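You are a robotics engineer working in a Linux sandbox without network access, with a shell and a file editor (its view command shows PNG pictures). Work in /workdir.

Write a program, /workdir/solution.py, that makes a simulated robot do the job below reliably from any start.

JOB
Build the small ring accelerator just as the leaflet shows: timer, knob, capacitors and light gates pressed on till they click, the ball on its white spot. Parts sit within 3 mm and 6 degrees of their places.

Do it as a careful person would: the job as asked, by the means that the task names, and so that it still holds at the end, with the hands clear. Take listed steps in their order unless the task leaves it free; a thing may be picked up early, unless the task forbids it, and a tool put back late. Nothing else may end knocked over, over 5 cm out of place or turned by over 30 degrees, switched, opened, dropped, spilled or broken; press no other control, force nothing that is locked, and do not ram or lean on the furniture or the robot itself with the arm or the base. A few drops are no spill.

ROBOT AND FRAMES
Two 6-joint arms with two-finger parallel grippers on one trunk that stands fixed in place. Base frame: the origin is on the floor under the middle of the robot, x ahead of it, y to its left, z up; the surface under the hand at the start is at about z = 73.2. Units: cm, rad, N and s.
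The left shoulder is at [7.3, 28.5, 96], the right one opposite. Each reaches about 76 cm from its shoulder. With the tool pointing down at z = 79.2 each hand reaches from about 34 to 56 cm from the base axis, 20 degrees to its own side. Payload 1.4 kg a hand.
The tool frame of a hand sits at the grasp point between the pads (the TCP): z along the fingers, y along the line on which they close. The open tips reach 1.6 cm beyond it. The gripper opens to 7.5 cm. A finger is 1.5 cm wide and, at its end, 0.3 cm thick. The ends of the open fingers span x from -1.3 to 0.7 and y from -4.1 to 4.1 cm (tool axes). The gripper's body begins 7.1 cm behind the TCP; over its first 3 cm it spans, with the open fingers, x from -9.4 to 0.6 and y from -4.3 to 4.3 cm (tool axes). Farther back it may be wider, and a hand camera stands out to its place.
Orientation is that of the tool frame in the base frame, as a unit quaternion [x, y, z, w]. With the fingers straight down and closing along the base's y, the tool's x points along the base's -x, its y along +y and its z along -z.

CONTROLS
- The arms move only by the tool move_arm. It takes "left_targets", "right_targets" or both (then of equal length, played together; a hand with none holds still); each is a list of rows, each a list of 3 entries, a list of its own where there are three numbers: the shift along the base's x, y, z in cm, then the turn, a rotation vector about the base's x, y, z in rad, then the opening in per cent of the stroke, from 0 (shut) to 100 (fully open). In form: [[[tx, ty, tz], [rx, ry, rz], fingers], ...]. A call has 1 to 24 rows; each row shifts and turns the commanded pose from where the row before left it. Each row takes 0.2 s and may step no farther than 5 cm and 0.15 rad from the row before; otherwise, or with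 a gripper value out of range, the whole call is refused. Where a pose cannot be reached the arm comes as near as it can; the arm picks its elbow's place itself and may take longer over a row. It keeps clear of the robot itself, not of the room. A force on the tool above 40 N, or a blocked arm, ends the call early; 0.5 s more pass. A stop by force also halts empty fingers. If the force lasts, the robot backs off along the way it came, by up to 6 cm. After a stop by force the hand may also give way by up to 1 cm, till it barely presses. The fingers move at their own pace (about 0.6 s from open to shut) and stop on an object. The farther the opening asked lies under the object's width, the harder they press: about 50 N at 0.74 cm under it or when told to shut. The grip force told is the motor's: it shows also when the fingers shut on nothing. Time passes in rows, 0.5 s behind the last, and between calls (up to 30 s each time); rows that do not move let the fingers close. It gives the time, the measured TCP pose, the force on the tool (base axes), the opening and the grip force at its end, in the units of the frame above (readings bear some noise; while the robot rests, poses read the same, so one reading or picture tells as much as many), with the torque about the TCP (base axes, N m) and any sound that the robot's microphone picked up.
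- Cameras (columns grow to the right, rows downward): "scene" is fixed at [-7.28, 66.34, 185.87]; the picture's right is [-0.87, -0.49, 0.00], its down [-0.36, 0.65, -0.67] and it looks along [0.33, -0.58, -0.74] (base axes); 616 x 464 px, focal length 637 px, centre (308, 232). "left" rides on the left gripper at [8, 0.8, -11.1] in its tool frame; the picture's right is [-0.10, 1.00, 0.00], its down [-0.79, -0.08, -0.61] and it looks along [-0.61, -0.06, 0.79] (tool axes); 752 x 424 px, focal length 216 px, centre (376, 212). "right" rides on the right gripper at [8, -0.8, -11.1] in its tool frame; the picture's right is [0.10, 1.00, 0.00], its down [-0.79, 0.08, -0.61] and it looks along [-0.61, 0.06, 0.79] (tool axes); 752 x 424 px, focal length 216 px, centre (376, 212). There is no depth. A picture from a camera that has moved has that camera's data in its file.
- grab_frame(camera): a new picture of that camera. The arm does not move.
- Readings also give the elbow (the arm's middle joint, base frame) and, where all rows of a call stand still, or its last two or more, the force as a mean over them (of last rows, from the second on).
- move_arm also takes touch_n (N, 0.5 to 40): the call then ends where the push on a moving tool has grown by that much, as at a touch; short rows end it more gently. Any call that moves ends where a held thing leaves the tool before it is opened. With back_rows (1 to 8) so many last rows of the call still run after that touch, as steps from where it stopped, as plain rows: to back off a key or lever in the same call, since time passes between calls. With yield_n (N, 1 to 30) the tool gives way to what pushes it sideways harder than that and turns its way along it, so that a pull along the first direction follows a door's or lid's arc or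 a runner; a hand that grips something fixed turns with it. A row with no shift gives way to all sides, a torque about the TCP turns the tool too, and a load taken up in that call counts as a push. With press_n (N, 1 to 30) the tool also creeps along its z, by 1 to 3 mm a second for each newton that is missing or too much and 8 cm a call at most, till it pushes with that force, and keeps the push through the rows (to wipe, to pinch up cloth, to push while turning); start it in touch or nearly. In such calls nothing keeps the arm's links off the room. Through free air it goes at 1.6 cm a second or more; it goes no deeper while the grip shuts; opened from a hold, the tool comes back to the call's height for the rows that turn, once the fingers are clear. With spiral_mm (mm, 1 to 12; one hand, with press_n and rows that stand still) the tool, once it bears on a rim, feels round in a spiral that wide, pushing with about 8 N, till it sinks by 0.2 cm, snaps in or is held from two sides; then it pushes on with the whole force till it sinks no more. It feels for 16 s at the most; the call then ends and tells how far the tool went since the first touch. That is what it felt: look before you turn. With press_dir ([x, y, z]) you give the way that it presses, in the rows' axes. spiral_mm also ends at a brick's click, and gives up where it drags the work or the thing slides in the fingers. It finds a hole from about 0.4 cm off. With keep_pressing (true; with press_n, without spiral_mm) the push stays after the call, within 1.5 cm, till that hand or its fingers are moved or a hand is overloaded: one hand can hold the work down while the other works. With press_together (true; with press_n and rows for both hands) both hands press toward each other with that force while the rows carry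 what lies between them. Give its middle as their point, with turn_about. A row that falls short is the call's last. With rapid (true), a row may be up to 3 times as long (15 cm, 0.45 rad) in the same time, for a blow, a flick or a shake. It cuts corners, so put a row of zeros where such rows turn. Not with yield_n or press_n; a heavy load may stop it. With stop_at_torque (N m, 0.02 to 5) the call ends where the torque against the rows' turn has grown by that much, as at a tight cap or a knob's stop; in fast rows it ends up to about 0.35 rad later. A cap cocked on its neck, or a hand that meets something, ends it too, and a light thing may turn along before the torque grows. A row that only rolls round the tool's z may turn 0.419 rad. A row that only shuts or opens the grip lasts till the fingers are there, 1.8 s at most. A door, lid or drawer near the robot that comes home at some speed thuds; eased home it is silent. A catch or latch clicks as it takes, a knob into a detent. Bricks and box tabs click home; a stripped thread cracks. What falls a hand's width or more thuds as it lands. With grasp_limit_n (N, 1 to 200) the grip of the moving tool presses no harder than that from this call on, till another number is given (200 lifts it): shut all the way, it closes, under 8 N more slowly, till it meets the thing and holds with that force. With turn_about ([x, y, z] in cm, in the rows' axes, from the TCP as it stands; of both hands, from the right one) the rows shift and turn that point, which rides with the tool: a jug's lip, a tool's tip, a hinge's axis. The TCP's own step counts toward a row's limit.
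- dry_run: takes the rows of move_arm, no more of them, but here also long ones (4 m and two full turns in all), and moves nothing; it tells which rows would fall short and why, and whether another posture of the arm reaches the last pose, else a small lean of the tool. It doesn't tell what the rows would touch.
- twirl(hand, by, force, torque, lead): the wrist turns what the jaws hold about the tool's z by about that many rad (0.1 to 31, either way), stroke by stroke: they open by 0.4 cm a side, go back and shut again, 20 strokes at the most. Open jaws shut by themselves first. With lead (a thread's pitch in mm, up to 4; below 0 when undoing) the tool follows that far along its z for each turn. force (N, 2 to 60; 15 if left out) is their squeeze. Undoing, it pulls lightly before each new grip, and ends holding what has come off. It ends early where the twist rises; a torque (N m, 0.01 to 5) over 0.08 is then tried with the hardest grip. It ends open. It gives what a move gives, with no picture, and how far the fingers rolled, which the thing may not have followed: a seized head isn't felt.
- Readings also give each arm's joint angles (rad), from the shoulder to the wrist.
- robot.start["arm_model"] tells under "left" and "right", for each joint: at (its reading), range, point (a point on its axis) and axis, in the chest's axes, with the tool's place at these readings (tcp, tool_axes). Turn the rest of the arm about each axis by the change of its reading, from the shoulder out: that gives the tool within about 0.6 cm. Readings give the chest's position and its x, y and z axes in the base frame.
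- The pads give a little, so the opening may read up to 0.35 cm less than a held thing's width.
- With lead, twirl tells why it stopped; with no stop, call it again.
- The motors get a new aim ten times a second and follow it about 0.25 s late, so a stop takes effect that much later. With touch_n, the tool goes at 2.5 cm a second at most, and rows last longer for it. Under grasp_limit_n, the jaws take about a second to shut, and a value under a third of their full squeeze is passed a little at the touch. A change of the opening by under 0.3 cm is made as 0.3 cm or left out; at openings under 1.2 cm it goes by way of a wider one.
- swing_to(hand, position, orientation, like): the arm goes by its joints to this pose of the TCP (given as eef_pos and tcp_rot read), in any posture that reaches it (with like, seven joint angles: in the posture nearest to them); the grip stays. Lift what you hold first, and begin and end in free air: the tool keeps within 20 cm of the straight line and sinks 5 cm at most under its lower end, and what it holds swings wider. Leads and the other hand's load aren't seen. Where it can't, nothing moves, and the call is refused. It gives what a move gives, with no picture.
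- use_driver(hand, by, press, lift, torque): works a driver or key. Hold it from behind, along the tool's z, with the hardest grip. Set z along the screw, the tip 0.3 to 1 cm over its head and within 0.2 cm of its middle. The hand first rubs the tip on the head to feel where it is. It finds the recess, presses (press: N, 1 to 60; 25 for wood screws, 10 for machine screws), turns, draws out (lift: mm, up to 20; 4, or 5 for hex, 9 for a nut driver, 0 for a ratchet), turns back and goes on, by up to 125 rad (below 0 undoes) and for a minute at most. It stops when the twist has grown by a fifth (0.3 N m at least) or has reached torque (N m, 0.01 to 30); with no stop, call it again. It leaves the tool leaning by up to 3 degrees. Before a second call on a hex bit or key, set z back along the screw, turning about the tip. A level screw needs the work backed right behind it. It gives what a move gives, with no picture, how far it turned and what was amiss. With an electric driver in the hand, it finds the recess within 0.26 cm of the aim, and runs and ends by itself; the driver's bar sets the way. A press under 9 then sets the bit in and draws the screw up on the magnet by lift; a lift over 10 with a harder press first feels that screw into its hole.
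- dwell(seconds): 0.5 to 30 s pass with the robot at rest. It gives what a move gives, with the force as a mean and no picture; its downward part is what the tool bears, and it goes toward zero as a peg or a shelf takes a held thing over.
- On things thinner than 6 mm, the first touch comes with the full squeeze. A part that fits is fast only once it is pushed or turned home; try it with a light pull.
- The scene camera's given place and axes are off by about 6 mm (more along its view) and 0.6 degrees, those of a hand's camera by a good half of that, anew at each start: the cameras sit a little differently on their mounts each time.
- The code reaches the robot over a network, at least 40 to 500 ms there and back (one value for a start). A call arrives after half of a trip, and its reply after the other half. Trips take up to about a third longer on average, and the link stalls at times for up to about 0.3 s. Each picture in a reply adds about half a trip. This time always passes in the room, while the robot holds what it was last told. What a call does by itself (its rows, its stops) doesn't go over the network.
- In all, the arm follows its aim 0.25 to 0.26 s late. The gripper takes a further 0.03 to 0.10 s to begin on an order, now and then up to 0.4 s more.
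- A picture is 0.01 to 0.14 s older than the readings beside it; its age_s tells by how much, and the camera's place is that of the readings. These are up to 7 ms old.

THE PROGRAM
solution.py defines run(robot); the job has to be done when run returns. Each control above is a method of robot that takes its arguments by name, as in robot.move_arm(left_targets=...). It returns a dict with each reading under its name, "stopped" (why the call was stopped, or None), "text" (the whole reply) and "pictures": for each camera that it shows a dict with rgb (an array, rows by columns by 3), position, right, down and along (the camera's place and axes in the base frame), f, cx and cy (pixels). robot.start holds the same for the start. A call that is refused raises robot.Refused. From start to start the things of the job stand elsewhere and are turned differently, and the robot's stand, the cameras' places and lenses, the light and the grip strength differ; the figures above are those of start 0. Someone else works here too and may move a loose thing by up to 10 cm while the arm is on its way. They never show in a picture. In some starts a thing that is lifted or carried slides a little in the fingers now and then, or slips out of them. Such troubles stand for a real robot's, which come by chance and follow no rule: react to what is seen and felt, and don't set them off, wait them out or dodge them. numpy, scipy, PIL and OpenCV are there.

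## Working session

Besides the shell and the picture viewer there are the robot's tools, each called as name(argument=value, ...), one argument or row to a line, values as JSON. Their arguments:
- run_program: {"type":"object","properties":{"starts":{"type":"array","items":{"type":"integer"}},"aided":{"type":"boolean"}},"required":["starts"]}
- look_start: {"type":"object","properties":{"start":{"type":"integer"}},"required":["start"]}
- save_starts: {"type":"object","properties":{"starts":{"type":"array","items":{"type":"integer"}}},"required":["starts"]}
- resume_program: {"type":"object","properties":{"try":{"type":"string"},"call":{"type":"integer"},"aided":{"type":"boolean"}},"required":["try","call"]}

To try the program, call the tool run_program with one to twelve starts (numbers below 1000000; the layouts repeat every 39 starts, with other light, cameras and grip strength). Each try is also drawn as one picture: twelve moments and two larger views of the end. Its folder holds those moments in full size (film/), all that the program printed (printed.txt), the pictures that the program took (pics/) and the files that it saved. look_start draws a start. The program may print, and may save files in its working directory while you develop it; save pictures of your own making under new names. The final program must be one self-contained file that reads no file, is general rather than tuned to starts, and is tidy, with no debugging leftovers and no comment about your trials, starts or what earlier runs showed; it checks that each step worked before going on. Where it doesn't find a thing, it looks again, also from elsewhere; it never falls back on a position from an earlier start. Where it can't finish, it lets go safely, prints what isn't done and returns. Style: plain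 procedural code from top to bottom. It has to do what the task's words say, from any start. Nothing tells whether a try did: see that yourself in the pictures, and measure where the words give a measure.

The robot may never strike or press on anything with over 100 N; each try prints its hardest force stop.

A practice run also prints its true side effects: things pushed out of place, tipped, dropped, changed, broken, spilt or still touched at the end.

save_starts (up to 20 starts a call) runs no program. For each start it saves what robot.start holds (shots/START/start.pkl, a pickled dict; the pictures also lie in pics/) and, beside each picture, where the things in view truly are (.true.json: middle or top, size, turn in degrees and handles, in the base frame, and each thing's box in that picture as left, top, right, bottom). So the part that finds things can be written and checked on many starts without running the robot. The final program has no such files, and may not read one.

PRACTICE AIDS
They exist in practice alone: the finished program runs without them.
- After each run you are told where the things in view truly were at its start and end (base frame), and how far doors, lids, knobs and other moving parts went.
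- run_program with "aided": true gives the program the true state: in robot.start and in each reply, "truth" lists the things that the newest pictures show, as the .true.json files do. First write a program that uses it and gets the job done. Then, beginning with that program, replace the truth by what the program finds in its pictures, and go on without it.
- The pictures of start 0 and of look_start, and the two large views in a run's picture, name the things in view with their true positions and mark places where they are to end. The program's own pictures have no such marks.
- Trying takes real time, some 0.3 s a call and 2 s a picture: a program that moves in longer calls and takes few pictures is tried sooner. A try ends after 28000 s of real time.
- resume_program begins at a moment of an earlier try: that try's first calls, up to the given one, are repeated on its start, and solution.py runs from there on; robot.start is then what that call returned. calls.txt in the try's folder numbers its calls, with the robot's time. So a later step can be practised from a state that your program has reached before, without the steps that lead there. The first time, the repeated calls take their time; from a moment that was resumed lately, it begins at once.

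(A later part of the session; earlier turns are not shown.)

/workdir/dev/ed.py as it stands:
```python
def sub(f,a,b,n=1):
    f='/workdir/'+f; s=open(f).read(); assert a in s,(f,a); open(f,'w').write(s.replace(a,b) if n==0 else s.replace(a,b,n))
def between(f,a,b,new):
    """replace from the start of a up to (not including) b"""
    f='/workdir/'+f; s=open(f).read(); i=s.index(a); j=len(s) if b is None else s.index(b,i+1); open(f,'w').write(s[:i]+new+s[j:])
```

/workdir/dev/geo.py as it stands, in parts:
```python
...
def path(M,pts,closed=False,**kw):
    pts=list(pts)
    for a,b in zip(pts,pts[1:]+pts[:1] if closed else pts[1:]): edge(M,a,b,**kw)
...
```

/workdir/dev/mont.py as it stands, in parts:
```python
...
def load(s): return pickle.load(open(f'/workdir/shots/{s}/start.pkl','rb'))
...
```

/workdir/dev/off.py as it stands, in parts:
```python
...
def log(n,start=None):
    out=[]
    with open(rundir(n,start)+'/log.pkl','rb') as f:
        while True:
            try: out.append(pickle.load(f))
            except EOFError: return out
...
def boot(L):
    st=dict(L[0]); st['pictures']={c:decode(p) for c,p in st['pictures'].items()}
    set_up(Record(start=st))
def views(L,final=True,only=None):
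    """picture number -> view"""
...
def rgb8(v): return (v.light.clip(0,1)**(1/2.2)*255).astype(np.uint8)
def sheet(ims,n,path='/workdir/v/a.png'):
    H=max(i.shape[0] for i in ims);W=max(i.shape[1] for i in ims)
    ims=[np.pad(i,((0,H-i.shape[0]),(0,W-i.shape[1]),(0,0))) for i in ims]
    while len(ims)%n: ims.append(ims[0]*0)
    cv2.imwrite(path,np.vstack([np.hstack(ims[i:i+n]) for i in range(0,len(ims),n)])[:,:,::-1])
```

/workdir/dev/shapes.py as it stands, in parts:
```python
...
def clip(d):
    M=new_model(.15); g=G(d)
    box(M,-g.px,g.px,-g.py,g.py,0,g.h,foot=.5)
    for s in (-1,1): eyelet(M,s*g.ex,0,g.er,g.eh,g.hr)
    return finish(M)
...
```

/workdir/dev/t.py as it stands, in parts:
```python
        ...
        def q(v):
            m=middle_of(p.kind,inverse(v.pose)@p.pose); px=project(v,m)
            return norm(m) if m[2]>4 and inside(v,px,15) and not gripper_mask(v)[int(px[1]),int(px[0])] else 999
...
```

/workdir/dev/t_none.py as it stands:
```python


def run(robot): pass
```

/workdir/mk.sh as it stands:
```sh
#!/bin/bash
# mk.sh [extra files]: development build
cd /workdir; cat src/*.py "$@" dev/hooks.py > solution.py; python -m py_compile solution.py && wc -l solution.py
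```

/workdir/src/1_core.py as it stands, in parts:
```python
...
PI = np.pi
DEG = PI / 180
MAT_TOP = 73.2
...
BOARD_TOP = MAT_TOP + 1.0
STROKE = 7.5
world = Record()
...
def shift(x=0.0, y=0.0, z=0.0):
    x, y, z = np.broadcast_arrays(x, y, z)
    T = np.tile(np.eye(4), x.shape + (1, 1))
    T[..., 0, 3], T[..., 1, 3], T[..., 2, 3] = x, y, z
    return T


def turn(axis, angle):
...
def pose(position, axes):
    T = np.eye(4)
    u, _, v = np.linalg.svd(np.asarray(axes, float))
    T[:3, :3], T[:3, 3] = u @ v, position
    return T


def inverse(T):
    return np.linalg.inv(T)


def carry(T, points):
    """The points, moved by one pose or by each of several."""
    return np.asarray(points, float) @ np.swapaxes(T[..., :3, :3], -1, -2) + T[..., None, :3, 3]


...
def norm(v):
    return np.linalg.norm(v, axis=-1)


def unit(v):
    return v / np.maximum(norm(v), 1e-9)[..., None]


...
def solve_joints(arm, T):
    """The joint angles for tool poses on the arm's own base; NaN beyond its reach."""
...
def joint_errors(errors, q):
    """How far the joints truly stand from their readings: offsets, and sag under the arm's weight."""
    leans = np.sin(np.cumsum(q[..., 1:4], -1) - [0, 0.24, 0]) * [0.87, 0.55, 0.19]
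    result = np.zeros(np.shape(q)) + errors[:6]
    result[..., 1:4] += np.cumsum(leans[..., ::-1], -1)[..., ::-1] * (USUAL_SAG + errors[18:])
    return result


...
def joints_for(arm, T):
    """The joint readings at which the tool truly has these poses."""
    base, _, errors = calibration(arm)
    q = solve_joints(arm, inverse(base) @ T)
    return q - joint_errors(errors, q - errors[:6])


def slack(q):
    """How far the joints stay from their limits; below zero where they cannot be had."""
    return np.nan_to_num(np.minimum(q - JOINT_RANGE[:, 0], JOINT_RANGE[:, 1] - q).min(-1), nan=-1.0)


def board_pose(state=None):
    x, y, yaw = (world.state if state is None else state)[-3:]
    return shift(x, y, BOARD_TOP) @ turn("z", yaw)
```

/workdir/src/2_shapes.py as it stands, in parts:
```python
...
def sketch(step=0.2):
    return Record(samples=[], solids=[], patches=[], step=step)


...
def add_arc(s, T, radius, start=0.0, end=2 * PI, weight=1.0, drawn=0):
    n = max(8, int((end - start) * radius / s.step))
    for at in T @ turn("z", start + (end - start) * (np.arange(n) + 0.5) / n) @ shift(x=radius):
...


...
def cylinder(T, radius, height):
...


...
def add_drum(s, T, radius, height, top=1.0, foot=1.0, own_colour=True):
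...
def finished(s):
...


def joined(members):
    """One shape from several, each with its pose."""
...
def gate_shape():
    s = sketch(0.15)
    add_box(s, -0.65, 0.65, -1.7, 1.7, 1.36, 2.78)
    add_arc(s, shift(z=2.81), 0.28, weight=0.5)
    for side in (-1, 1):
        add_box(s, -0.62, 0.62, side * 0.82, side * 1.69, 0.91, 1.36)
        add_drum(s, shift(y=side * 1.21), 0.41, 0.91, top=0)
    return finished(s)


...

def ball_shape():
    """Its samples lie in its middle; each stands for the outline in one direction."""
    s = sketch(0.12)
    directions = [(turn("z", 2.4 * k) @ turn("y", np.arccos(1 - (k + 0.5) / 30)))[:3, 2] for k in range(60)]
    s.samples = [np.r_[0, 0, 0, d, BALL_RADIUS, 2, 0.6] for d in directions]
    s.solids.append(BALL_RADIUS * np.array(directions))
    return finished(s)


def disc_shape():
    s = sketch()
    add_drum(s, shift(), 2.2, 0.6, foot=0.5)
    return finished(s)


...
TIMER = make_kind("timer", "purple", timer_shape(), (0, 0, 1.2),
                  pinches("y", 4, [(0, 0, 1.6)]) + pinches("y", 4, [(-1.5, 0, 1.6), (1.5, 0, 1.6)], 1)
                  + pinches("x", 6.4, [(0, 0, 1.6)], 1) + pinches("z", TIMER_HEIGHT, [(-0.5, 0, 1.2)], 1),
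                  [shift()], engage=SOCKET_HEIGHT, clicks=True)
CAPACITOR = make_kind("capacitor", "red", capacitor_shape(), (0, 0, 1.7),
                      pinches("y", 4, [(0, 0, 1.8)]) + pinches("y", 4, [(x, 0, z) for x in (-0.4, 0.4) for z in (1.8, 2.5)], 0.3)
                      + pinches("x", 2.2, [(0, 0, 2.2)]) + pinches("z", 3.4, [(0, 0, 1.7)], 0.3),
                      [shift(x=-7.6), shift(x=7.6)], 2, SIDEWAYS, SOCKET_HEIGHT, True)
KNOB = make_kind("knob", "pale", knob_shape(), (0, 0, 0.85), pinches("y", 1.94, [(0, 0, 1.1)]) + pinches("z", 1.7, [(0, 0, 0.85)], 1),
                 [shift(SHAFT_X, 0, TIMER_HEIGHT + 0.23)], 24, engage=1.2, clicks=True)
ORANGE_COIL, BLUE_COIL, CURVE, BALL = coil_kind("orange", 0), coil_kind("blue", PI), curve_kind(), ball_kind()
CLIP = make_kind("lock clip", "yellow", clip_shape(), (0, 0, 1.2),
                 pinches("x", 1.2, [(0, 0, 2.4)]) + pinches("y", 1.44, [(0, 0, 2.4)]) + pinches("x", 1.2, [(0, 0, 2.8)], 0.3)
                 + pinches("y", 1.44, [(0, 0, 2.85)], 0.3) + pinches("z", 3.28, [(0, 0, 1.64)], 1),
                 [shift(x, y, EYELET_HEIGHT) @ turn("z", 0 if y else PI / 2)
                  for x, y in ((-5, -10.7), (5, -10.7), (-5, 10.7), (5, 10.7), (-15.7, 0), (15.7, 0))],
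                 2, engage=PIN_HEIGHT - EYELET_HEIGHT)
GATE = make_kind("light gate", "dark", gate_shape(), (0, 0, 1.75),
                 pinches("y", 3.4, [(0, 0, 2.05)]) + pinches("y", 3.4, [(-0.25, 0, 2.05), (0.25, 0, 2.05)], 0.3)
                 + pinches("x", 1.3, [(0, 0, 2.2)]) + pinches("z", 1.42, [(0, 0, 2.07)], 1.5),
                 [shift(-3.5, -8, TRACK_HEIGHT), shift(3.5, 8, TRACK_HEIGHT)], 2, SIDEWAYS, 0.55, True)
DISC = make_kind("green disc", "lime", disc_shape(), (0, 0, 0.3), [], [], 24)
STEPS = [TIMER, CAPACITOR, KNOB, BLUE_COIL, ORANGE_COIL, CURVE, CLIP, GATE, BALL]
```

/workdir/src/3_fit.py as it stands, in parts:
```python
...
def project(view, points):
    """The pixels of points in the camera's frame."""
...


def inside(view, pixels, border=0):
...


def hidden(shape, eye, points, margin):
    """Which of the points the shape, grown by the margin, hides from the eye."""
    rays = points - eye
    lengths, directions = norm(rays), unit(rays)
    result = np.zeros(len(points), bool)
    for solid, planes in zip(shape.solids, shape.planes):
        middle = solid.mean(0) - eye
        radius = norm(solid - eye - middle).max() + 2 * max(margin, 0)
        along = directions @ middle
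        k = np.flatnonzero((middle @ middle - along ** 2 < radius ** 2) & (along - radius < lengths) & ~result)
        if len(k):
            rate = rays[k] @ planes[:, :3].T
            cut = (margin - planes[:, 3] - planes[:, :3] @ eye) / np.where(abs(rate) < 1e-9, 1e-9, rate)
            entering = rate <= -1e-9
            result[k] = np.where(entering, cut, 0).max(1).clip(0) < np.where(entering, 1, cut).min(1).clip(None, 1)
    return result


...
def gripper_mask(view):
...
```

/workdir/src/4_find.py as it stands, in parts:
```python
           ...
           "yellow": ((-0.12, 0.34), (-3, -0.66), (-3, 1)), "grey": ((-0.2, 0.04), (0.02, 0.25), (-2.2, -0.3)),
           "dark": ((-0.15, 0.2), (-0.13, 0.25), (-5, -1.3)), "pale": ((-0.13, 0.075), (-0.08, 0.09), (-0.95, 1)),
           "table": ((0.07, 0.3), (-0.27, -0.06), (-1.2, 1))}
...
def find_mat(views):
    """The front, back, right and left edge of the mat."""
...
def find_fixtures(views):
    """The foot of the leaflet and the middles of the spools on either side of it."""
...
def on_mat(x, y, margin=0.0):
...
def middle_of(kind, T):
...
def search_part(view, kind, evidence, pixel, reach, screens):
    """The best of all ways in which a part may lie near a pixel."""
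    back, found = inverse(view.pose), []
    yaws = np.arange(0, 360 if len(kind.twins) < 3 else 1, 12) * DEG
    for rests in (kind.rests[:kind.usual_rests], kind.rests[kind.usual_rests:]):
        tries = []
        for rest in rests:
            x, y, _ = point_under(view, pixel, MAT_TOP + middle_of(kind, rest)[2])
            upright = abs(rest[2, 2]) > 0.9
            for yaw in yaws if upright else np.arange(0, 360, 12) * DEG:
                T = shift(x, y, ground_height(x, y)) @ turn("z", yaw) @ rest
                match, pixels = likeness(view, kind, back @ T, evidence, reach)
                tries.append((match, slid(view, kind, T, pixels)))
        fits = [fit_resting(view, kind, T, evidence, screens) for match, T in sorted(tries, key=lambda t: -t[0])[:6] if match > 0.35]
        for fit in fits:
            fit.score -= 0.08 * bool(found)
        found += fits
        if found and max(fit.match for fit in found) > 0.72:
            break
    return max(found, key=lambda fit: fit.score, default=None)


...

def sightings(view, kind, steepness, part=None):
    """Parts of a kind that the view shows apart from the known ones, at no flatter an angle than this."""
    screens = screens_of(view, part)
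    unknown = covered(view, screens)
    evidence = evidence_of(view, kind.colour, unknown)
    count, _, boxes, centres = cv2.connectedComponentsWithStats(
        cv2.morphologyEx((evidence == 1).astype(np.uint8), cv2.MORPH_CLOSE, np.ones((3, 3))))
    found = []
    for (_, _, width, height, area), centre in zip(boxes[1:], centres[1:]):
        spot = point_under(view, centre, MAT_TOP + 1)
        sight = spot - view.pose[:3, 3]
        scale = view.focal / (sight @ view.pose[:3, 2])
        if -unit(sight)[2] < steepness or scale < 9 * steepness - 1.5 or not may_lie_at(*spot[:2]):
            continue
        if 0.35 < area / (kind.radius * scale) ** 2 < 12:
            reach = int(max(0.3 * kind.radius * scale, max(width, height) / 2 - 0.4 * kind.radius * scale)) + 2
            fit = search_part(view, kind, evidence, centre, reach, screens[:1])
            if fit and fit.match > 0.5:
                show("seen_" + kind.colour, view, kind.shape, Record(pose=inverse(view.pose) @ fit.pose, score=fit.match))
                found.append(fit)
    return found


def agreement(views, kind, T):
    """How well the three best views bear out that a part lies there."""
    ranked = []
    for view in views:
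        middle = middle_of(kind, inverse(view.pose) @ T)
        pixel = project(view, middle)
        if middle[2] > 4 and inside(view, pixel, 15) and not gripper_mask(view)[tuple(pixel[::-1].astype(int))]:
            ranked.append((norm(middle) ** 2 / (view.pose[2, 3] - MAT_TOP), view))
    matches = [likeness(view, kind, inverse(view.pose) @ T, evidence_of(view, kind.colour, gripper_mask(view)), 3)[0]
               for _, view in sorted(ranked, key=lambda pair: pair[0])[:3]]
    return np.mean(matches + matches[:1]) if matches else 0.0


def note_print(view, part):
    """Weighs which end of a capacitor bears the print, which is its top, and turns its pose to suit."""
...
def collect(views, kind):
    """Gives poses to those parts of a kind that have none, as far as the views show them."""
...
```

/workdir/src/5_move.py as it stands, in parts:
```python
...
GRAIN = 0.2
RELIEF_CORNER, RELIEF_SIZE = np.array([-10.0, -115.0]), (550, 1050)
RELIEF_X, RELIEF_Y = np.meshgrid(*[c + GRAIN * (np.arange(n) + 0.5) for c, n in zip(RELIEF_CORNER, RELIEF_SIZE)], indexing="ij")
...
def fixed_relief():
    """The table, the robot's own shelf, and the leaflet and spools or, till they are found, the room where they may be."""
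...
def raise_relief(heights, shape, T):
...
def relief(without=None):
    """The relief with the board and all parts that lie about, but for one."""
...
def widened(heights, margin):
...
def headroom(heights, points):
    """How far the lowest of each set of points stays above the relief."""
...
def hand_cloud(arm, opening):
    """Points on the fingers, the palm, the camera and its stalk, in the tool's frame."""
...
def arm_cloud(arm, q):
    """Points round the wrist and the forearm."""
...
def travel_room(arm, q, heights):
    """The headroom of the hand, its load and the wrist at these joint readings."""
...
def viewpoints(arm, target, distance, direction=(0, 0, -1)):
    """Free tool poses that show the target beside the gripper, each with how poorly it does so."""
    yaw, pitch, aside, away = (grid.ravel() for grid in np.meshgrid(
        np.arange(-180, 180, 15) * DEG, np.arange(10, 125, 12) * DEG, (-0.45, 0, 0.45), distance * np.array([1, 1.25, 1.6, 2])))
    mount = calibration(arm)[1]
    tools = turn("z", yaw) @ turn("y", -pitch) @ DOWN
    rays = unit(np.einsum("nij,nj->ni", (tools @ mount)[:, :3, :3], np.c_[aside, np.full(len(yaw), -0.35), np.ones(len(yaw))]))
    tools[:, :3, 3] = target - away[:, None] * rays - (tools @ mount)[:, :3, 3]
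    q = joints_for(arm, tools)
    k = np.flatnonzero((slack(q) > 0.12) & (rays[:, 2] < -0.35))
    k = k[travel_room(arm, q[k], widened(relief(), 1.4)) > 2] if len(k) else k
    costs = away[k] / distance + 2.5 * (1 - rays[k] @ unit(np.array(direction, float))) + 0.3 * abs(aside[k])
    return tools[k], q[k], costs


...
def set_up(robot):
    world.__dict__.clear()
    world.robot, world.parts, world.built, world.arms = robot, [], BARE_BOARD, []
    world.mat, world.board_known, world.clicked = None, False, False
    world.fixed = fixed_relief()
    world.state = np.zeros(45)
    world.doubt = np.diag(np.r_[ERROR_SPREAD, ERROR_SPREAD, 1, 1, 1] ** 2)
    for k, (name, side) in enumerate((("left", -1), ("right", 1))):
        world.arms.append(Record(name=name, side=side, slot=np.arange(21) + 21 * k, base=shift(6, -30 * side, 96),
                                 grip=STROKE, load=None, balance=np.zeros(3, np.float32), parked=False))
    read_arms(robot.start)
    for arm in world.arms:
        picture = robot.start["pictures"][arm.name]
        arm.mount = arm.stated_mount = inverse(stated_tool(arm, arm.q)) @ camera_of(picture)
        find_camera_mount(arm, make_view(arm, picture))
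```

View /workdir/v/a.png

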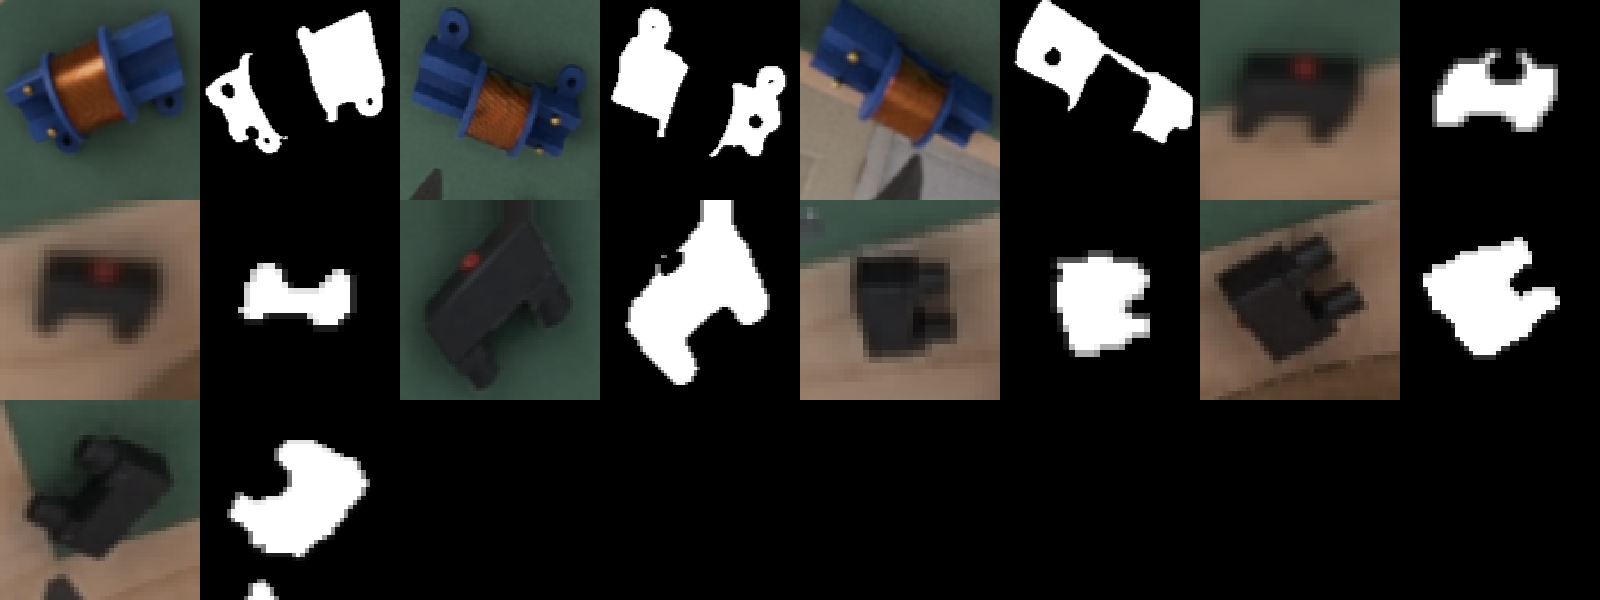

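```bash
cd /workdir/dev && cat > t2.py <<'E'
from off import *
S.note=lambda *a:None
ims=[]
for s in (0,5,6,7,8,15,16,19):
    L=log(8,s); boot(L); V=list(views(L).values())
    b=[t for t in L[0]['truth'] if t['name']=='ring board'][0]; TB=shift(*b['centre'][:2],BOARD_TOP)@turn('z',b['yaw']*DEG)@inverse(board_pose())
    cs=[t for e in L for t in e.get('truth',[]) if t['name']=='running ball']
    if not cs: continue
    c=carry(inverse(TB),[cs[0]['centre']])[0]; A=np.zeros((3,3));B=np.zeros(3);rs=[]
    for v in V:
        m=carry(inverse(v.pose),[c])[0]; px=project(v,m)
        if not(m[2]>4 and norm(m)<45 and inside(v,px,15) and not gripper_mask(v)[int(px[1]),int(px[0])]): continue
        u,w=px.round().astype(int); r=int(2*216/m[2])
        if not inside(v,px,r+1): continue
        g=v.light[w-r:w+r+1,u-r:u+r+1,2]**(1/2.2); lo=np.median(g); M=g>lo+.4*(np.percentile(g,98.5)-lo)
        n,lab,st,ce=cv2.connectedComponentsWithStats(M.astype(np.uint8)); k=1+np.argmin(norm(ce[1:]-r)); p=ce[k]+[u-r,w-r]
        d=unit(v.pose[:3,:3]@np.r_[(p-v.centre)/v.focal,1]); P=np.eye(3)-np.outer(d,d); A+=P;B+=P@v.pose[:3,3]
        rs.append((round(np.degrees(np.arccos(-d[2]))),round(float(np.sqrt(st[k,4]/PI*m[2]/norm(m))*m[2]/v.focal),2)))
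        if norm(m)<34: ims.append(cv2.resize(rgb8(v)[w-r:w+r+1,u-r:u+r+1],(130,130),interpolation=cv2.INTER_CUBIC))
    print(s,cs[0]['centre'],cs[0]['size'],np.linalg.solve(A+1e-6*np.eye(3),B)-c,rs)
sheet(ims,10)
E
python t2.py
```

```text
0 [45.6, -81.1, 73.9] [1.4, 1.4, 1.4] [0.01 0.32 0.47] [(59, 0.56), (58, 0.55), (52, 0.54)]
5 [60.3, -55.2, 73.9] [1.4, 1.4, 1.4] [-0.09 -0.15  0.22] [(58, 0.54), (42, 0.53), (54, 0.55)]
6 [29.2, -50.2, 73.9] [1.4, 1.4, 1.4] [ 0.25 -0.19  0.09] [(47, 0.51), (31, 0.49)]
7 [37.9, -61.4, 73.9] [1.4, 1.4, 1.4] [ 0.21 -0.18  0.17] [(55, 0.56), (28, 0.5), (32, 0.51)]
8 [26.1, -46.9, 73.9] [1.4, 1.4, 1.4] [-0.19 -0.03  0.09] [(39, 0.51), (19, 0.51)]
15 [44.6, -45.1, 73.9] [1.4, 1.4, 1.4] [ 0.11 -0.    0.22] [(47, 0.46), (60, 0.53), (34, 0.46), (67, 0.48), (61, 0.51), (71, 0.47), (37, 0.48), (21, 0.45), (39, 0.46)]
16 [53.2, -27.5, 73.9] [1.4, 1.4, 1.4] [-0.38 -0.06  0.28] [(36, 0.52), (53, 0.5), (27, 0.51), (27, 0.48), (52, 0.55)]
19 [31.8, -64.4, 73.9] [1.4, 1.4, 1.4] [0.09 0.05 0.22] [(46, 0.51), (32, 0.48), (30, 0.5)]
```

View /workdir/v/a.png

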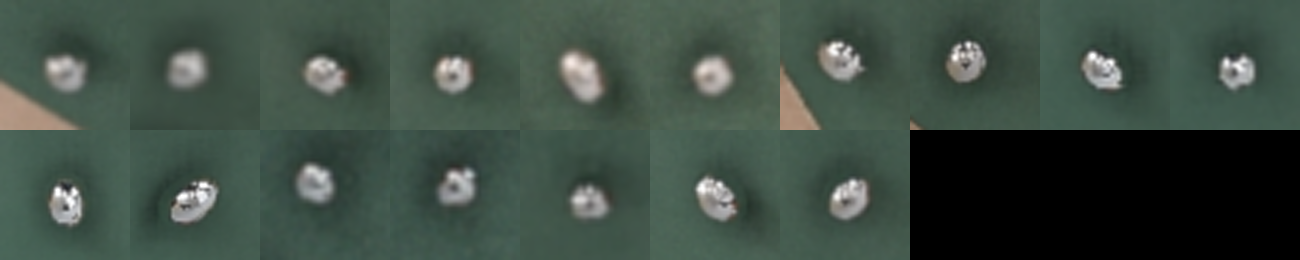

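```bash
cd /workdir/dev && cat > e1.py <<'E'
from ed import *
f='src/2_shapes.py'
between(f,'def ball_shape():','def disc_shape','''def ball_shape():
    """The bright part of the mirror ball. Each sample stands for the outline in one direction."""
    s = sketch(0.12)
    directions = [(turn("z", 2.4 * k) @ turn("y", np.arccos(1 - (k + 0.5) / 30)))[:3, 2] for k in range(60)]
    s.samples = [np.r_[0, 0, 0.22, d, 0.52, 2, 0.6] for d in directions]
    s.solids.append(0.54 * np.array(directions) + [0, 0, 0.22])
    return finished(s)


''')
sub(f,'''    add_arc(s, shift(z=2.81), 0.28, weight=0.5)
''','''    add_arc(s, shift(z=2.81), 0.28, weight=0.5)
    s.patches.append((cylinder(shift(z=2.8), 0.4, 0), None))
''')
sub(f,'add_drum(s, shift(), 2.2, 0.6, foot=0.5)','add_drum(s, shift(), 2.1, 0.7, foot=0.5)')
f='src/1_core.py'
sub(f,'''    q = solve_joints(arm, inverse(base) @ T)
    return q - joint_errors(errors, q - errors[:6])''','''    q = solve_joints(arm, inverse(base) @ T)
    return q - joint_errors(errors, q - joint_errors(errors, q))''')
f='src/4_find.py'
sub(f,'"dark": ((-0.15, 0.2),','"dark": ((-0.15, 0.28),')
sub(f,'''    for rests in (kind.rests[:kind.usual_rests], kind.rests[kind.usual_rests:]):
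''','''    for rests in (kind.rests[:kind.usual_rests], kind.rests[kind.usual_rests:] if kind.name in world.upset else []):
''')
sub(f,'''def sightings(''','''def in_sight(eye, spot):
    """Whether the fixtures leave the view from the eye to a spot free."""
    return headroom(world.fixed, np.linspace(eye, spot + 3 * unit(eye - spot), 30, axis=-2)) > 0


def sightings(''')
sub(f,'''        if 0.35 < area / (kind.radius * scale) ** 2 < 12:
            reach = int(max(0.3 * kind.radius * scale, max(width, height) / 2 - 0.4 * kind.radius * scale)) + 2
''','''        size = kind.radius * scale
        if 0.25 < area / size ** 2 < 12 and in_sight(view.pose[:3, 3], spot):
            reach = int(0.3 * size + abs(max(width, height) / 2 - 0.8 * size)) + 2
''')
sub(f,'''        middle = middle_of(kind, inverse(view.pose) @ T)
        pixel = project(view, middle)
        if middle[2] > 4 and inside(view, pixel, 15) and not gripper_mask(view)[tuple(pixel[::-1].astype(int))]:
            ranked.append((norm(middle) ** 2 / (view.pose[2, 3] - MAT_TOP), view))
''','''        if shows(view, middle_of(kind, T)):
            ranked.append((norm(middle_of(kind, T) - view.pose[:3, 3]) ** 2 / (view.pose[2, 3] - MAT_TOP), view))
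''')
sub(f,'''def agreement(''','''def shows(view, spot):
    seen = carry(inverse(view.pose), [spot])[0]
    pixel = project(view, seen)
    return (seen[2] > 4 and inside(view, pixel, 15) and not gripper_mask(view)[tuple(pixel[::-1].astype(int))]
            and in_sight(view.pose[:3, 3], spot))


def agreement(''')
sub('src/5_move.py','world.mat, world.board_known, world.clicked = None, False, False','world.mat, world.board_known, world.clicked, world.upset = None, False, False, set()')
sub('src/5_move.py','''    k = k[travel_room(arm, q[k], widened(relief(), 1.4)) > 2] if len(k) else k
''','''    if len(k):
        clear = in_sight(target - away[k, None] * rays[k], target) | (world.mat is None)
        k = k[clear & (travel_room(arm, q[k], widened(relief(), 1.4)) > 2)]
''')
E
python e1.py && cd .. && ./mk.sh dev/t_none.py && cd dev && python t.py 0 5 6 7 8 15 16 19
```

```text
1440 solution.py
0 [38.5 98.5] leaf [ 1.25 -4.5 ] 0 spools [17.25 10.75] [18.25 -6.75] 1.0
   timer:0.80/9.0/1 citor:0.83/9.0/0/0.0 citor:0.81/0.5/0/1.6 knob:0.82/9.0/1  coil:0.67/0.9/1  coil:0.83/0.5/1 curve:0.90/0.3/1 curve:0.76/0.7/1 curve:0.75/0.2/1 curve:0.80/1.0/1  clip:0.88/0.2/1  clip:0.88/0.2/1  clip:0.82/0.2/1  clip:0.72/0.3/1  clip:0.68/0.3/1  clip:0.65/0.3/1  gate:0.81/0.2/0  gate:0.61/0.2/-0 ball:0.83/0.4/1  disc:0.89/9.0/1 [0.6, 0.2, 0.2, 0.6, 1.7, 1.4, 0.2, 2.8, 0.3, 0.8]
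5 [39.  98.5] leaf [-0.25  2.5 ] 0 spools [16.75 10.25] [18.25 -7.75] 0.8
   timer:0.81/9.0/1 citor:0.89/0.3/0/1.0 citor:0.87/0.5/-0/1.4 knob:0.72/9.0/1  coil:0.86/0.1/1  coil:0.84/0.2/1 curve:0.79/0.2/1 curve:0.76/1.2/1 curve:0.75/0.9/1 curve:0.78/1.2/1  clip:0.92/0.2/1  clip:0.88/0.1/1  clip:0.89/0.2/1  clip:0.77/0.2/1  clip:0.83/0.2/1  clip:0.85/0.2/1  gate:0.55/0.2/-0 light:MISSING ball:0.86/0.3/1  disc:0.86/9.0/1 [0.5, 0.2, 0.2, 0.5, 1.5, 0.8, 0.2, 3.6, 0.2, 0.2]
6 [38.5 98.5] leaf [3.75 1.  ] -6 spools [16.75 10.75] [18.25 -6.75] 0.9
   timer:0.83/9.0/1 citor:0.89/9.0/-0/1.5 citor:0.88/0.3/0/0.5 knob:0.76/9.0/1  coil:0.75/0.1/1  coil:0.79/0.4/1 curve:0.89/0.2/1 curve:0.88/0.6/1 curve:0.95/0.2/1 curve:0.84/0.2/1  clip:0.80/0.3/1  clip:0.87/0.2/1  clip:0.86/0.2/1  clip:0.79/0.2/1  clip:0.91/0.3/1  clip:0.69/0.3/1  gate:0.82/0.2/-0  gate:0.68/0.2/-0 ball:0.84/0.3/1  disc:0.90/9.0/1 [0.5, 0.3, 0.2, 0.4, 1.3, 0.8, 0.1, 1.0, 0.3, 0.1]
7 [38.  98.5] leaf [ 6.25 -2.5 ] 6 spools [17.25 10.25] [18.75 -6.75] 0.8
   timer:0.77/9.0/1 citor:0.88/9.0/-0/0.8 citor:0.85/0.2/0/2.1 knob:0.91/9.0/1  coil:0.83/0.1/1  coil:0.81/0.0/1 curve:0.88/0.5/1 curve:0.87/0.7/1 curve:0.93/0.2/1 curve:0.85/0.3/1  clip:0.91/0.4/1  clip:0.89/0.4/1  clip:0.84/0.4/1  clip:0.79/0.4/1  clip:0.81/0.4/1  clip:0.80/0.4/1  gate:0.75/0.2/-0  gate:0.68/0.3/-0 ball:0.86/0.3/1  disc:0.84/9.0/1 [0.5, 0.2, 0.2, 0.4, 1.0, 0.7, 0.2, 0.7, 0.1, 0.1]
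8 [38.5 98.5] leaf [4.75 2.  ] -6 spools [16.75 10.25] [18.25 -6.75] 0.8
   timer:0.76/9.0/1 citor:0.91/0.3/0/0.6 citor:0.84/9.0/0/1.5 knob:0.87/9.0/1  coil:0.63/0.3/1  coil:0.83/0.2/1 curve:0.88/0.5/1 curve:0.90/0.3/1 curve:0.85/0.5/1 curve:0.89/0.3/1  clip:0.87/0.2/1  clip:0.75/0.5/1  clip:0.89/0.1/1  clip:0.71/0.5/1  clip:0.71/0.4/1 lock :MISSING  gate:0.80/0.2/-0  gate:0.74/0.2/0 ball:0.76/0.4/1  disc:0.89/9.0/1 [1.3, 0.3, 0.2, 0.4, 1.4, 1.2, 0.1, 0.5, 0.1, 0.1]
15 [38.5 99.5] leaf [5.25 2.5 ] -8 spools [17.25 10.75] [18.25 -7.75] 0.9
   timer:0.79/9.0/1 citor:0.88/9.0/0/1.6 citor:0.84/0.2/0/1.4 knob:0.85/9.0/1  coil:0.79/0.8/1  coil:0.71/0.1/1 curve:0.85/0.5/1 curve:0.94/0.3/1 curve:0.73/0.2/1 curve:0.87/0.3/1  clip:0.90/0.4/1  clip:0.74/0.3/1  clip:0.90/0.2/1  clip:0.88/0.3/1  clip:0.86/0.2/1  clip:0.57/0.4/1  gate:0.82/0.2/-0  gate:0.70/0.4/0 ball:0.81/0.3/1  disc:0.88/9.0/1 [0.5, 0.5, 0.2, 0.4, 1.3, 1.4, 0.2, 0.8, 0.1, 0.1]
16 [38.  99.5] leaf [4.25 1.  ] 0 spools [17.25 10.75] [18.75 -7.75] 0.9
   timer:0.76/9.0/1 citor:0.91/9.0/-0/1.2 citor:0.81/9.0/-0/1.6 knob:0.84/9.0/1  coil:0.76/0.3/1  coil:0.79/0.5/1 curve:0.93/0.3/1 curve:0.81/1.0/1 curve:0.89/0.4/1 curve:0.90/0.3/1  clip:0.87/0.3/1  clip:0.85/0.2/1  clip:0.85/0.4/1  clip:0.80/0.6/1  clip:0.86/0.3/1  clip:0.76/0.5/1  gate:0.71/0.3/-0  gate:0.70/0.3/-0 ball:0.86/0.4/1  disc:0.89/9.0/1 [0.4, 0.2, 0.1, 0.4, 1.3, 0.7, 0.1, 0.5, 0.1, 0.1]
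19 [38.5 99. ] leaf [3.75 4.25] 0 spools [17.25 10.25] [18.25 -7.25] 1.1
   timer:0.73/9.0/1 citor:0.91/0.2/0/1.5 citor:0.88/0.7/0/0.3 knob:0.66/9.0/1  coil:0.85/0.1/1  coil:0.79/0.1/1 curve:0.85/0.2/1 curve:0.88/0.5/1 curve:0.87/0.2/1 curve:0.86/0.4/1  clip:0.92/0.2/1  clip:0.91/0.2/1  clip:0.88/0.2/1  clip:0.84/0.1/1  clip:0.81/0.2/1  clip:0.82/0.3/1  gate:0.71/0.1/-0  gate:0.62/1.6/0 ball:0.83/0.2/1  disc:0.85/9.0/1 [0.4, 0.3, 0.2, 0.5, 1.4, 0.9, 0.3, 1.0, 0.8, 0.1]
```

```bash
cd /workdir && cat > src/6_plan.py <<'E'


# ---------------------------------------------------------------- planning
# A move takes one part with one grasp either to its place or to a stop on the mat.

MARGINS = ((0.2, np.inf), (0.4, 1.5), (0.8, 0.5), (1.6, 0.2))
STOP_COST = 3.0
PLAY = {"take": 1.0, "stop": 1.0, "place": 0.6}


def opened_hands(arm, openings):
    shut = hand_cloud(arm, 0)
    return shut + np.minimum(openings, STROKE)[:, None, None] * (hand_cloud(arm, 1) - shut)


def posture_costs(arm, kind, tools, q, purpose):
    """Joints near their limits and leaning tools are poor; at a place, so is a slanting view."""
    costs = 8 * (0.16 - slack(q)).clip(0)
    if purpose != "place":
        return costs + 0.4 * np.arccos(-tools[:, 2, 2].clip(-1, 1)) ** 2
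    lean = np.arccos(-tools[:, 2, 2].clip(-1, 1))
    slant = np.arccos(tools[:, 2, :3] @ unit(arm.mount[:3, 3]))
    return costs + (lean / (0.3 if kind.clicks else 0.5)) ** 2 + 1.5 * slant ** 2


def grasp_costs(kind, T, levels, purpose):
    """For each arm and grasp: its cost on a part with pose T, and on which twin of that pose."""
    own = np.zeros(RELIEF_SIZE, np.float32)
    raise_relief(own, kind.shape, T)
    tools = (T @ kind.twins)[:, None] @ kind.tools
    twin, grasp = np.nonzero((tools[..., 2, 2] < -0.45) & (abs(tools[..., 2, 1]) < 0.2))
    costs = np.full((2, *tools.shape[:2]), np.inf)
    for arm, table in zip(world.arms, costs):
        poses = tools[twin, grasp]
        q = joints_for(arm, poses)
        k = np.flatnonzero(slack(q) > 0.04)
        k = k[slack(joints_for(arm, shift(z=2 + kind.engage) @ poses[k])) > 0.03]
        if len(k):
            points = carry(poses[k], opened_hands(arm, kind.widths[grasp[k]] + PLAY[purpose]))
            cost = posture_costs(arm, kind, poses[k], q[k], purpose) + 3 * (0.4 - headroom(levels[0], points)).clip(0)
            for heights, (_, penalty) in zip(levels, MARGINS):
                cost[headroom(heights, points) < 0.12] += penalty
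            cost[(headroom(own, points) < 0) | (headroom(levels[-1], arm_cloud(arm, q[k])) < 0.5)] = np.inf
            table[twin[k], grasp[k]] = cost
    return costs.min(1), costs.argmin(1)


def stops_for(kind, levels):
    """Poses in which a part can be set down on free bits of the mat."""
    free = (levels[0] < MAT_TOP + 0.05) & on_mat(RELIEF_X, RELIEF_Y, 0.5)
    room = cv2.distanceTransform(free.astype(np.uint8), cv2.DIST_L2, 5) * GRAIN
    stops, points = [], kind.shape.points[::2]
    for arms in (world.arms, world.arms[1:]):
        away = np.max([abs(np.hypot(RELIEF_X - arm.base[0, 3], RELIEF_Y - arm.base[1, 3]) - 36) for arm in arms], 0)
        merit = np.where(room > 2.5, np.minimum(room, kind.radius + 5) - 0.3 * (away - 4).clip(0), -np.inf)
        for _ in range(5):
            cell = np.unravel_index(merit.argmax(), merit.shape)
            if np.isfinite(merit[cell]):
                x, y = RELIEF_X[cell], RELIEF_Y[cell]
                merit[np.hypot(RELIEF_X - x, RELIEF_Y - y) < 4] = -np.inf
                yaws = turn("z", np.arange(0, 360 / len(kind.twins), 30) * DEG)
                poses = np.concatenate([shift(x, y, MAT_TOP) @ yaws @ rest for rest in kind.rests[:kind.usual_rests]])
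                clouds = carry(poses, points)
                stops += list(poses[(headroom(levels[2], clouds) > -0.1) & on_mat(clouds[..., 0], clouds[..., 1], 0.3).all(1)])
    return stops


def free_places(kind):
    return [place for place in kind.places if all(part.place is not place for part in world.parts)]


def plan_move(part, places):
    """The first move of the cheapest way to bring a part to one of the places or, without any, out of the way."""
    kind, heights = part.kind, relief(part)
    levels = [widened(heights, margin) for margin, _ in MARGINS]
    taking, twins = grasp_costs(kind, part.pose, levels, "take")
    taking = taking + kind.costs + part.blame
    if not np.isfinite(taking).any():
        return None
    ends = [board_pose() @ place for place in places]
    tables = [grasp_costs(kind, T, levels, "place") for T in ends]
    totals = np.array([costs for costs, _ in tables] + [np.full(taking.shape, np.inf)])
    stop_cost = STOP_COST + part.stops
    if (taking + totals).min() > taking.min() + totals.min() + stop_cost + 0.5 or not np.isfinite(totals).any():
        stops = [T for T in stops_for(kind, levels) if places or norm(T[:2, 3] - part.pose[:2, 3]) > 8]
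        ends += stops
        tables += [grasp_costs(kind, T, levels, "stop") for T in stops]
        at_stops = np.array([costs for costs, _ in tables[len(places):]]).reshape(-1, *taking.shape)
        direct = totals[:-1]
        onward = np.full(len(stops), np.inf if places else 0.0)
        for _ in range(4):
            totals = np.concatenate([direct, at_stops + stop_cost + onward[:, None, None], totals[-1:]])
            onward = np.minimum(onward, (at_stops + kind.costs + totals.min(0)).min((1, 2)))
    end, a, g = np.unravel_index((taking + totals).argmin(), totals.shape)
    if not np.isfinite(taking[a, g] + totals[end, a, g]):
        return None
    twin_here, twin_there = kind.twins[twins[a, g]], kind.twins[tables[end][1][a, g]]
    return Record(part=part, arm=world.arms[a], index=(a, g), grasp=twin_here @ kind.tools[g], width=kind.widths[g],
                  place=places[end] if end < len(places) else None, twin=twin_there @ inverse(twin_here),
                  end=ends[end], cost=taking[a, g] + totals[end, a, g])
E
cat > dev/tp.py <<'E'
# offline: plan all moves on survey data
from off import *
import time
S.note=lambda *a:None
def prep(s):
    L=log(8,s); boot(L); V=list(views(L).values()); V=V[-8:]+V[:-8]; world.board_known=True
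    fn=f'/tmp/prep{s}.pkl'
    world.parts=[Record(kind=k,pose=None,place=None,blame=0,stops=0) for k in STEPS+[DISC] for _ in k.places or [0]]
    if os.path.exists(fn):
        world.mat,world.leaflet,world.spools,poses=pickle.load(open(fn,'rb')); world.fixed=fixed_relief()
        for p,T in zip(world.parts,poses): p.pose=T
        return
    world.mat=find_mat(V); world.leaflet,world.spools=find_fixtures(V); world.fixed=fixed_relief()
    for k in [BLUE_COIL,ORANGE_COIL,TIMER,CAPACITOR,CURVE,CLIP,DISC,GATE,KNOB,BALL]: collect(V,k)
    for p in world.parts:
        if p.kind is CAPACITOR and p.pose is not None:
            for v in V: note_print(v,p)
    pickle.dump((world.mat,world.leaflet,world.spools,[p.pose for p in world.parts]),open(fn,'wb'))
def pitch(T): return round(np.degrees(np.arctan2(-T[2,0],-T[2,2])))
if __name__=='__main__':
  for s in map(int,sys.argv[1:]):
    prep(s); t=time.time(); print('==',s)
    for kind in STEPS:
        out=[]
        for p in sorted([p for p in world.parts if p.kind is kind and p.pose is not None],key=lambda p:norm(p.pose[:2,3]-[25,-30])):
            o=f'({p.pose[0,3]:.0f},{p.pose[1,3]:.0f})'
            for n in range(4):
                m=plan_move(p,free_places(kind))
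                if m is None: o+=' FAIL'; break
                o+=f' {m.arm.name[0]}{m.width:.1f}[{pitch(p.pose@m.grasp)}>{pitch(m.end@m.twin@m.grasp)}]{m.cost:.1f}'
                if m.place is not None:
                    p.place=m.place;p.pose=None; world.built=joined([(world.built,shift()),(kind.shape,m.place)]); break
                p.pose=m.end; p.stops+=1
            out.append(o)
        print('  ',kind.name[-5:],' | '.join(out))
    print('   t',round(time.time()-t))
E
./mk.sh dev/t_none.py && cd dev && (python tp.py 0 5 > /tmp/a.txt 2>&1 & python tp.py 6 7 >/tmp/b.txt 2>&1; wait; cat /tmp/a.txt /tmp/b.txt)
```

```text
1540 solution.py
== 0
   timer (41,-67) r4.0[0>0]1.0
   citor (32,-76) r4.0[49>-40]5.6 r2.2[0>0]0.6 | (17,-84) r4.0[48>-40]7.2 r2.2[0>0]0.6
   knob (57,-64) r1.9[40>40]6.9 r1.9[0>0]1.2
    coil (28,-81) r4.6[-19>-20]0.7
    coil (30,-65) r4.6[-9>-10]0.4
   curve (32,-5) r3.2[0>0]0.8 | (24,-2) r3.2[-10>-10]1.0 | (39,-6) r3.2[-10>-10]0.6 | (54,-6) l3.2[38>40]4.6 r3.2[0>0]0.8
    clip (34,8) r1.2[0>0]1.3 | (24,15) r1.4[-20>-20]2.0 | (53,6) r1.4[-31>-30]3.6 | (49,13) r1.2[-39>-40]3.3 | (38,18) l1.2[1>0]4.1 r1.2[-10>-10]1.1 | (58,18) l1.2[0>0]4.5 r1.4[0>0]1.5
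    gate (24,-50) r3.4[-20>-20]12.6 r3.4[-40>50]6.8 r3.4[0>0]1.2 | (48,-62) r3.4[10>10]10.3 r3.4[-40>50]6.8 r3.4[0>0]1.2
   ball (46,-81) FAIL
   t 39
== 5
   timer (56,-46) r4.0[0>0]1.0
   citor (49,-57) r4.0[10>10]8.1 r4.0[-40>50]5.4 r2.2[0>0]0.6 | (42,-68) r4.0[18>20]8.2 r4.0[-40>50]5.4 r2.2[0>0]0.6
   knob (63,-52) r1.9[30>30]5.6 r1.9[0>0]1.2
    coil (31,-45) r4.6[-10>-10]0.4
    coil (46,-49) r4.6[-10>-10]0.4
   curve (41,8) l3.2[0>0]0.8 | (29,13) r3.2[2>0]1.2 | (54,14) l3.2[10>10]3.8 r3.2[0>0]0.8 | (69,14) FAIL
    clip (50,4) r1.2[20>20]2.6 | (42,23) l1.2[21>20]2.6 | (35,28) l1.2[-29>-30]2.6 | (53,25) l1.2[0>0]4.1 r1.2[-10>-10]1.1 | (60,22) l1.2[20>20]4.6 r1.4[0>0]1.5 | (48,31) l1.2[2>0]4.5 r1.4[0>0]1.5
    gate (66,-59) FAIL
   ball (60,-56) FAIL
   t 28
== 6
   timer (45,-40) r4.0[0>0]1.0
   citor (43,-30) r4.0[1>0]8.0 r4.0[-40>50]5.4 r2.2[0>0]0.6 | (41,-53) r4.0[1>0]7.7 r4.0[-40>50]5.4 r2.2[0>0]0.6
   knob (54,-6) r1.9[-10>-10]1.7
    coil (26,-37) r4.6[0>0]0.6
    coil (36,-41) r4.6[-10>-10]0.4
   curve (23,21) l3.2[-8>-10]1.1 | (32,21) l3.2[0>0]0.8 | (43,25) l3.2[10>10]1.3 | (60,17) l3.2[29>30]5.2 r3.2[-10>-10]1.3
    clip (50,30) l1.2[-9>-10]1.2 | (30,36) l1.4[1>0]1.3 | (20,36) l1.2[-40>-40]4.7 r1.2[-10>-10]1.3 | (42,39) l1.2[-9>-10]1.6 | (47,38) l1.2[11>10]1.8 | (29,42) l1.2[-1>0]5.0 r1.2[-10>-10]2.0
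    gate (23,-48) r3.4[-40>50]6.2 r3.4[0>0]1.2 | (50,-32) r3.4[20>20]11.5 r3.4[-40>50]7.1 r3.4[-10>-10]1.3
   ball (30,-50) FAIL
   t 28
== 7
   timer (39,-69) r4.0[0>0]1.0
   citor (57,-44) r3.4[-11>-10]8.4 r4.0[-40>50]5.6 r2.2[0>0]0.6 | (28,-68) r4.0[2>0]7.9 r4.0[-40>50]5.4 r2.2[0>0]0.6
   knob (46,-46) r1.9[0>0]1.2
    coil (29,-50) r4.6[-10>-10]0.5
    coil (42,-53) r4.6[-7>-10]0.5
   curve (28,6) l3.2[-9>-10]1.1 | (36,8) r3.2[0>0]1.0 | (45,5) r3.2[10>10]1.4 | (58,2) r3.2[30>30]4.3
    clip (47,17) l1.2[11>10]1.8 | (28,23) l1.2[-9>-10]2.4 | (51,17) l1.2[1>0]4.2 r1.2[-10>-10]1.2 | (51,23) l1.2[2>0]4.2 r1.2[-10>-10]1.2 | (62,20) l1.2[27>30]4.5 r1.4[0>0]1.3 | (46,29) l1.2[0>0]4.5 r1.4[0>0]1.5
    gate (55,-60) r3.4[20>20]11.1 r3.4[-40>50]7.0 r3.4[0>0]1.2 | (62,-61) FAIL
   ball (38,-61) FAIL
   t 35
```

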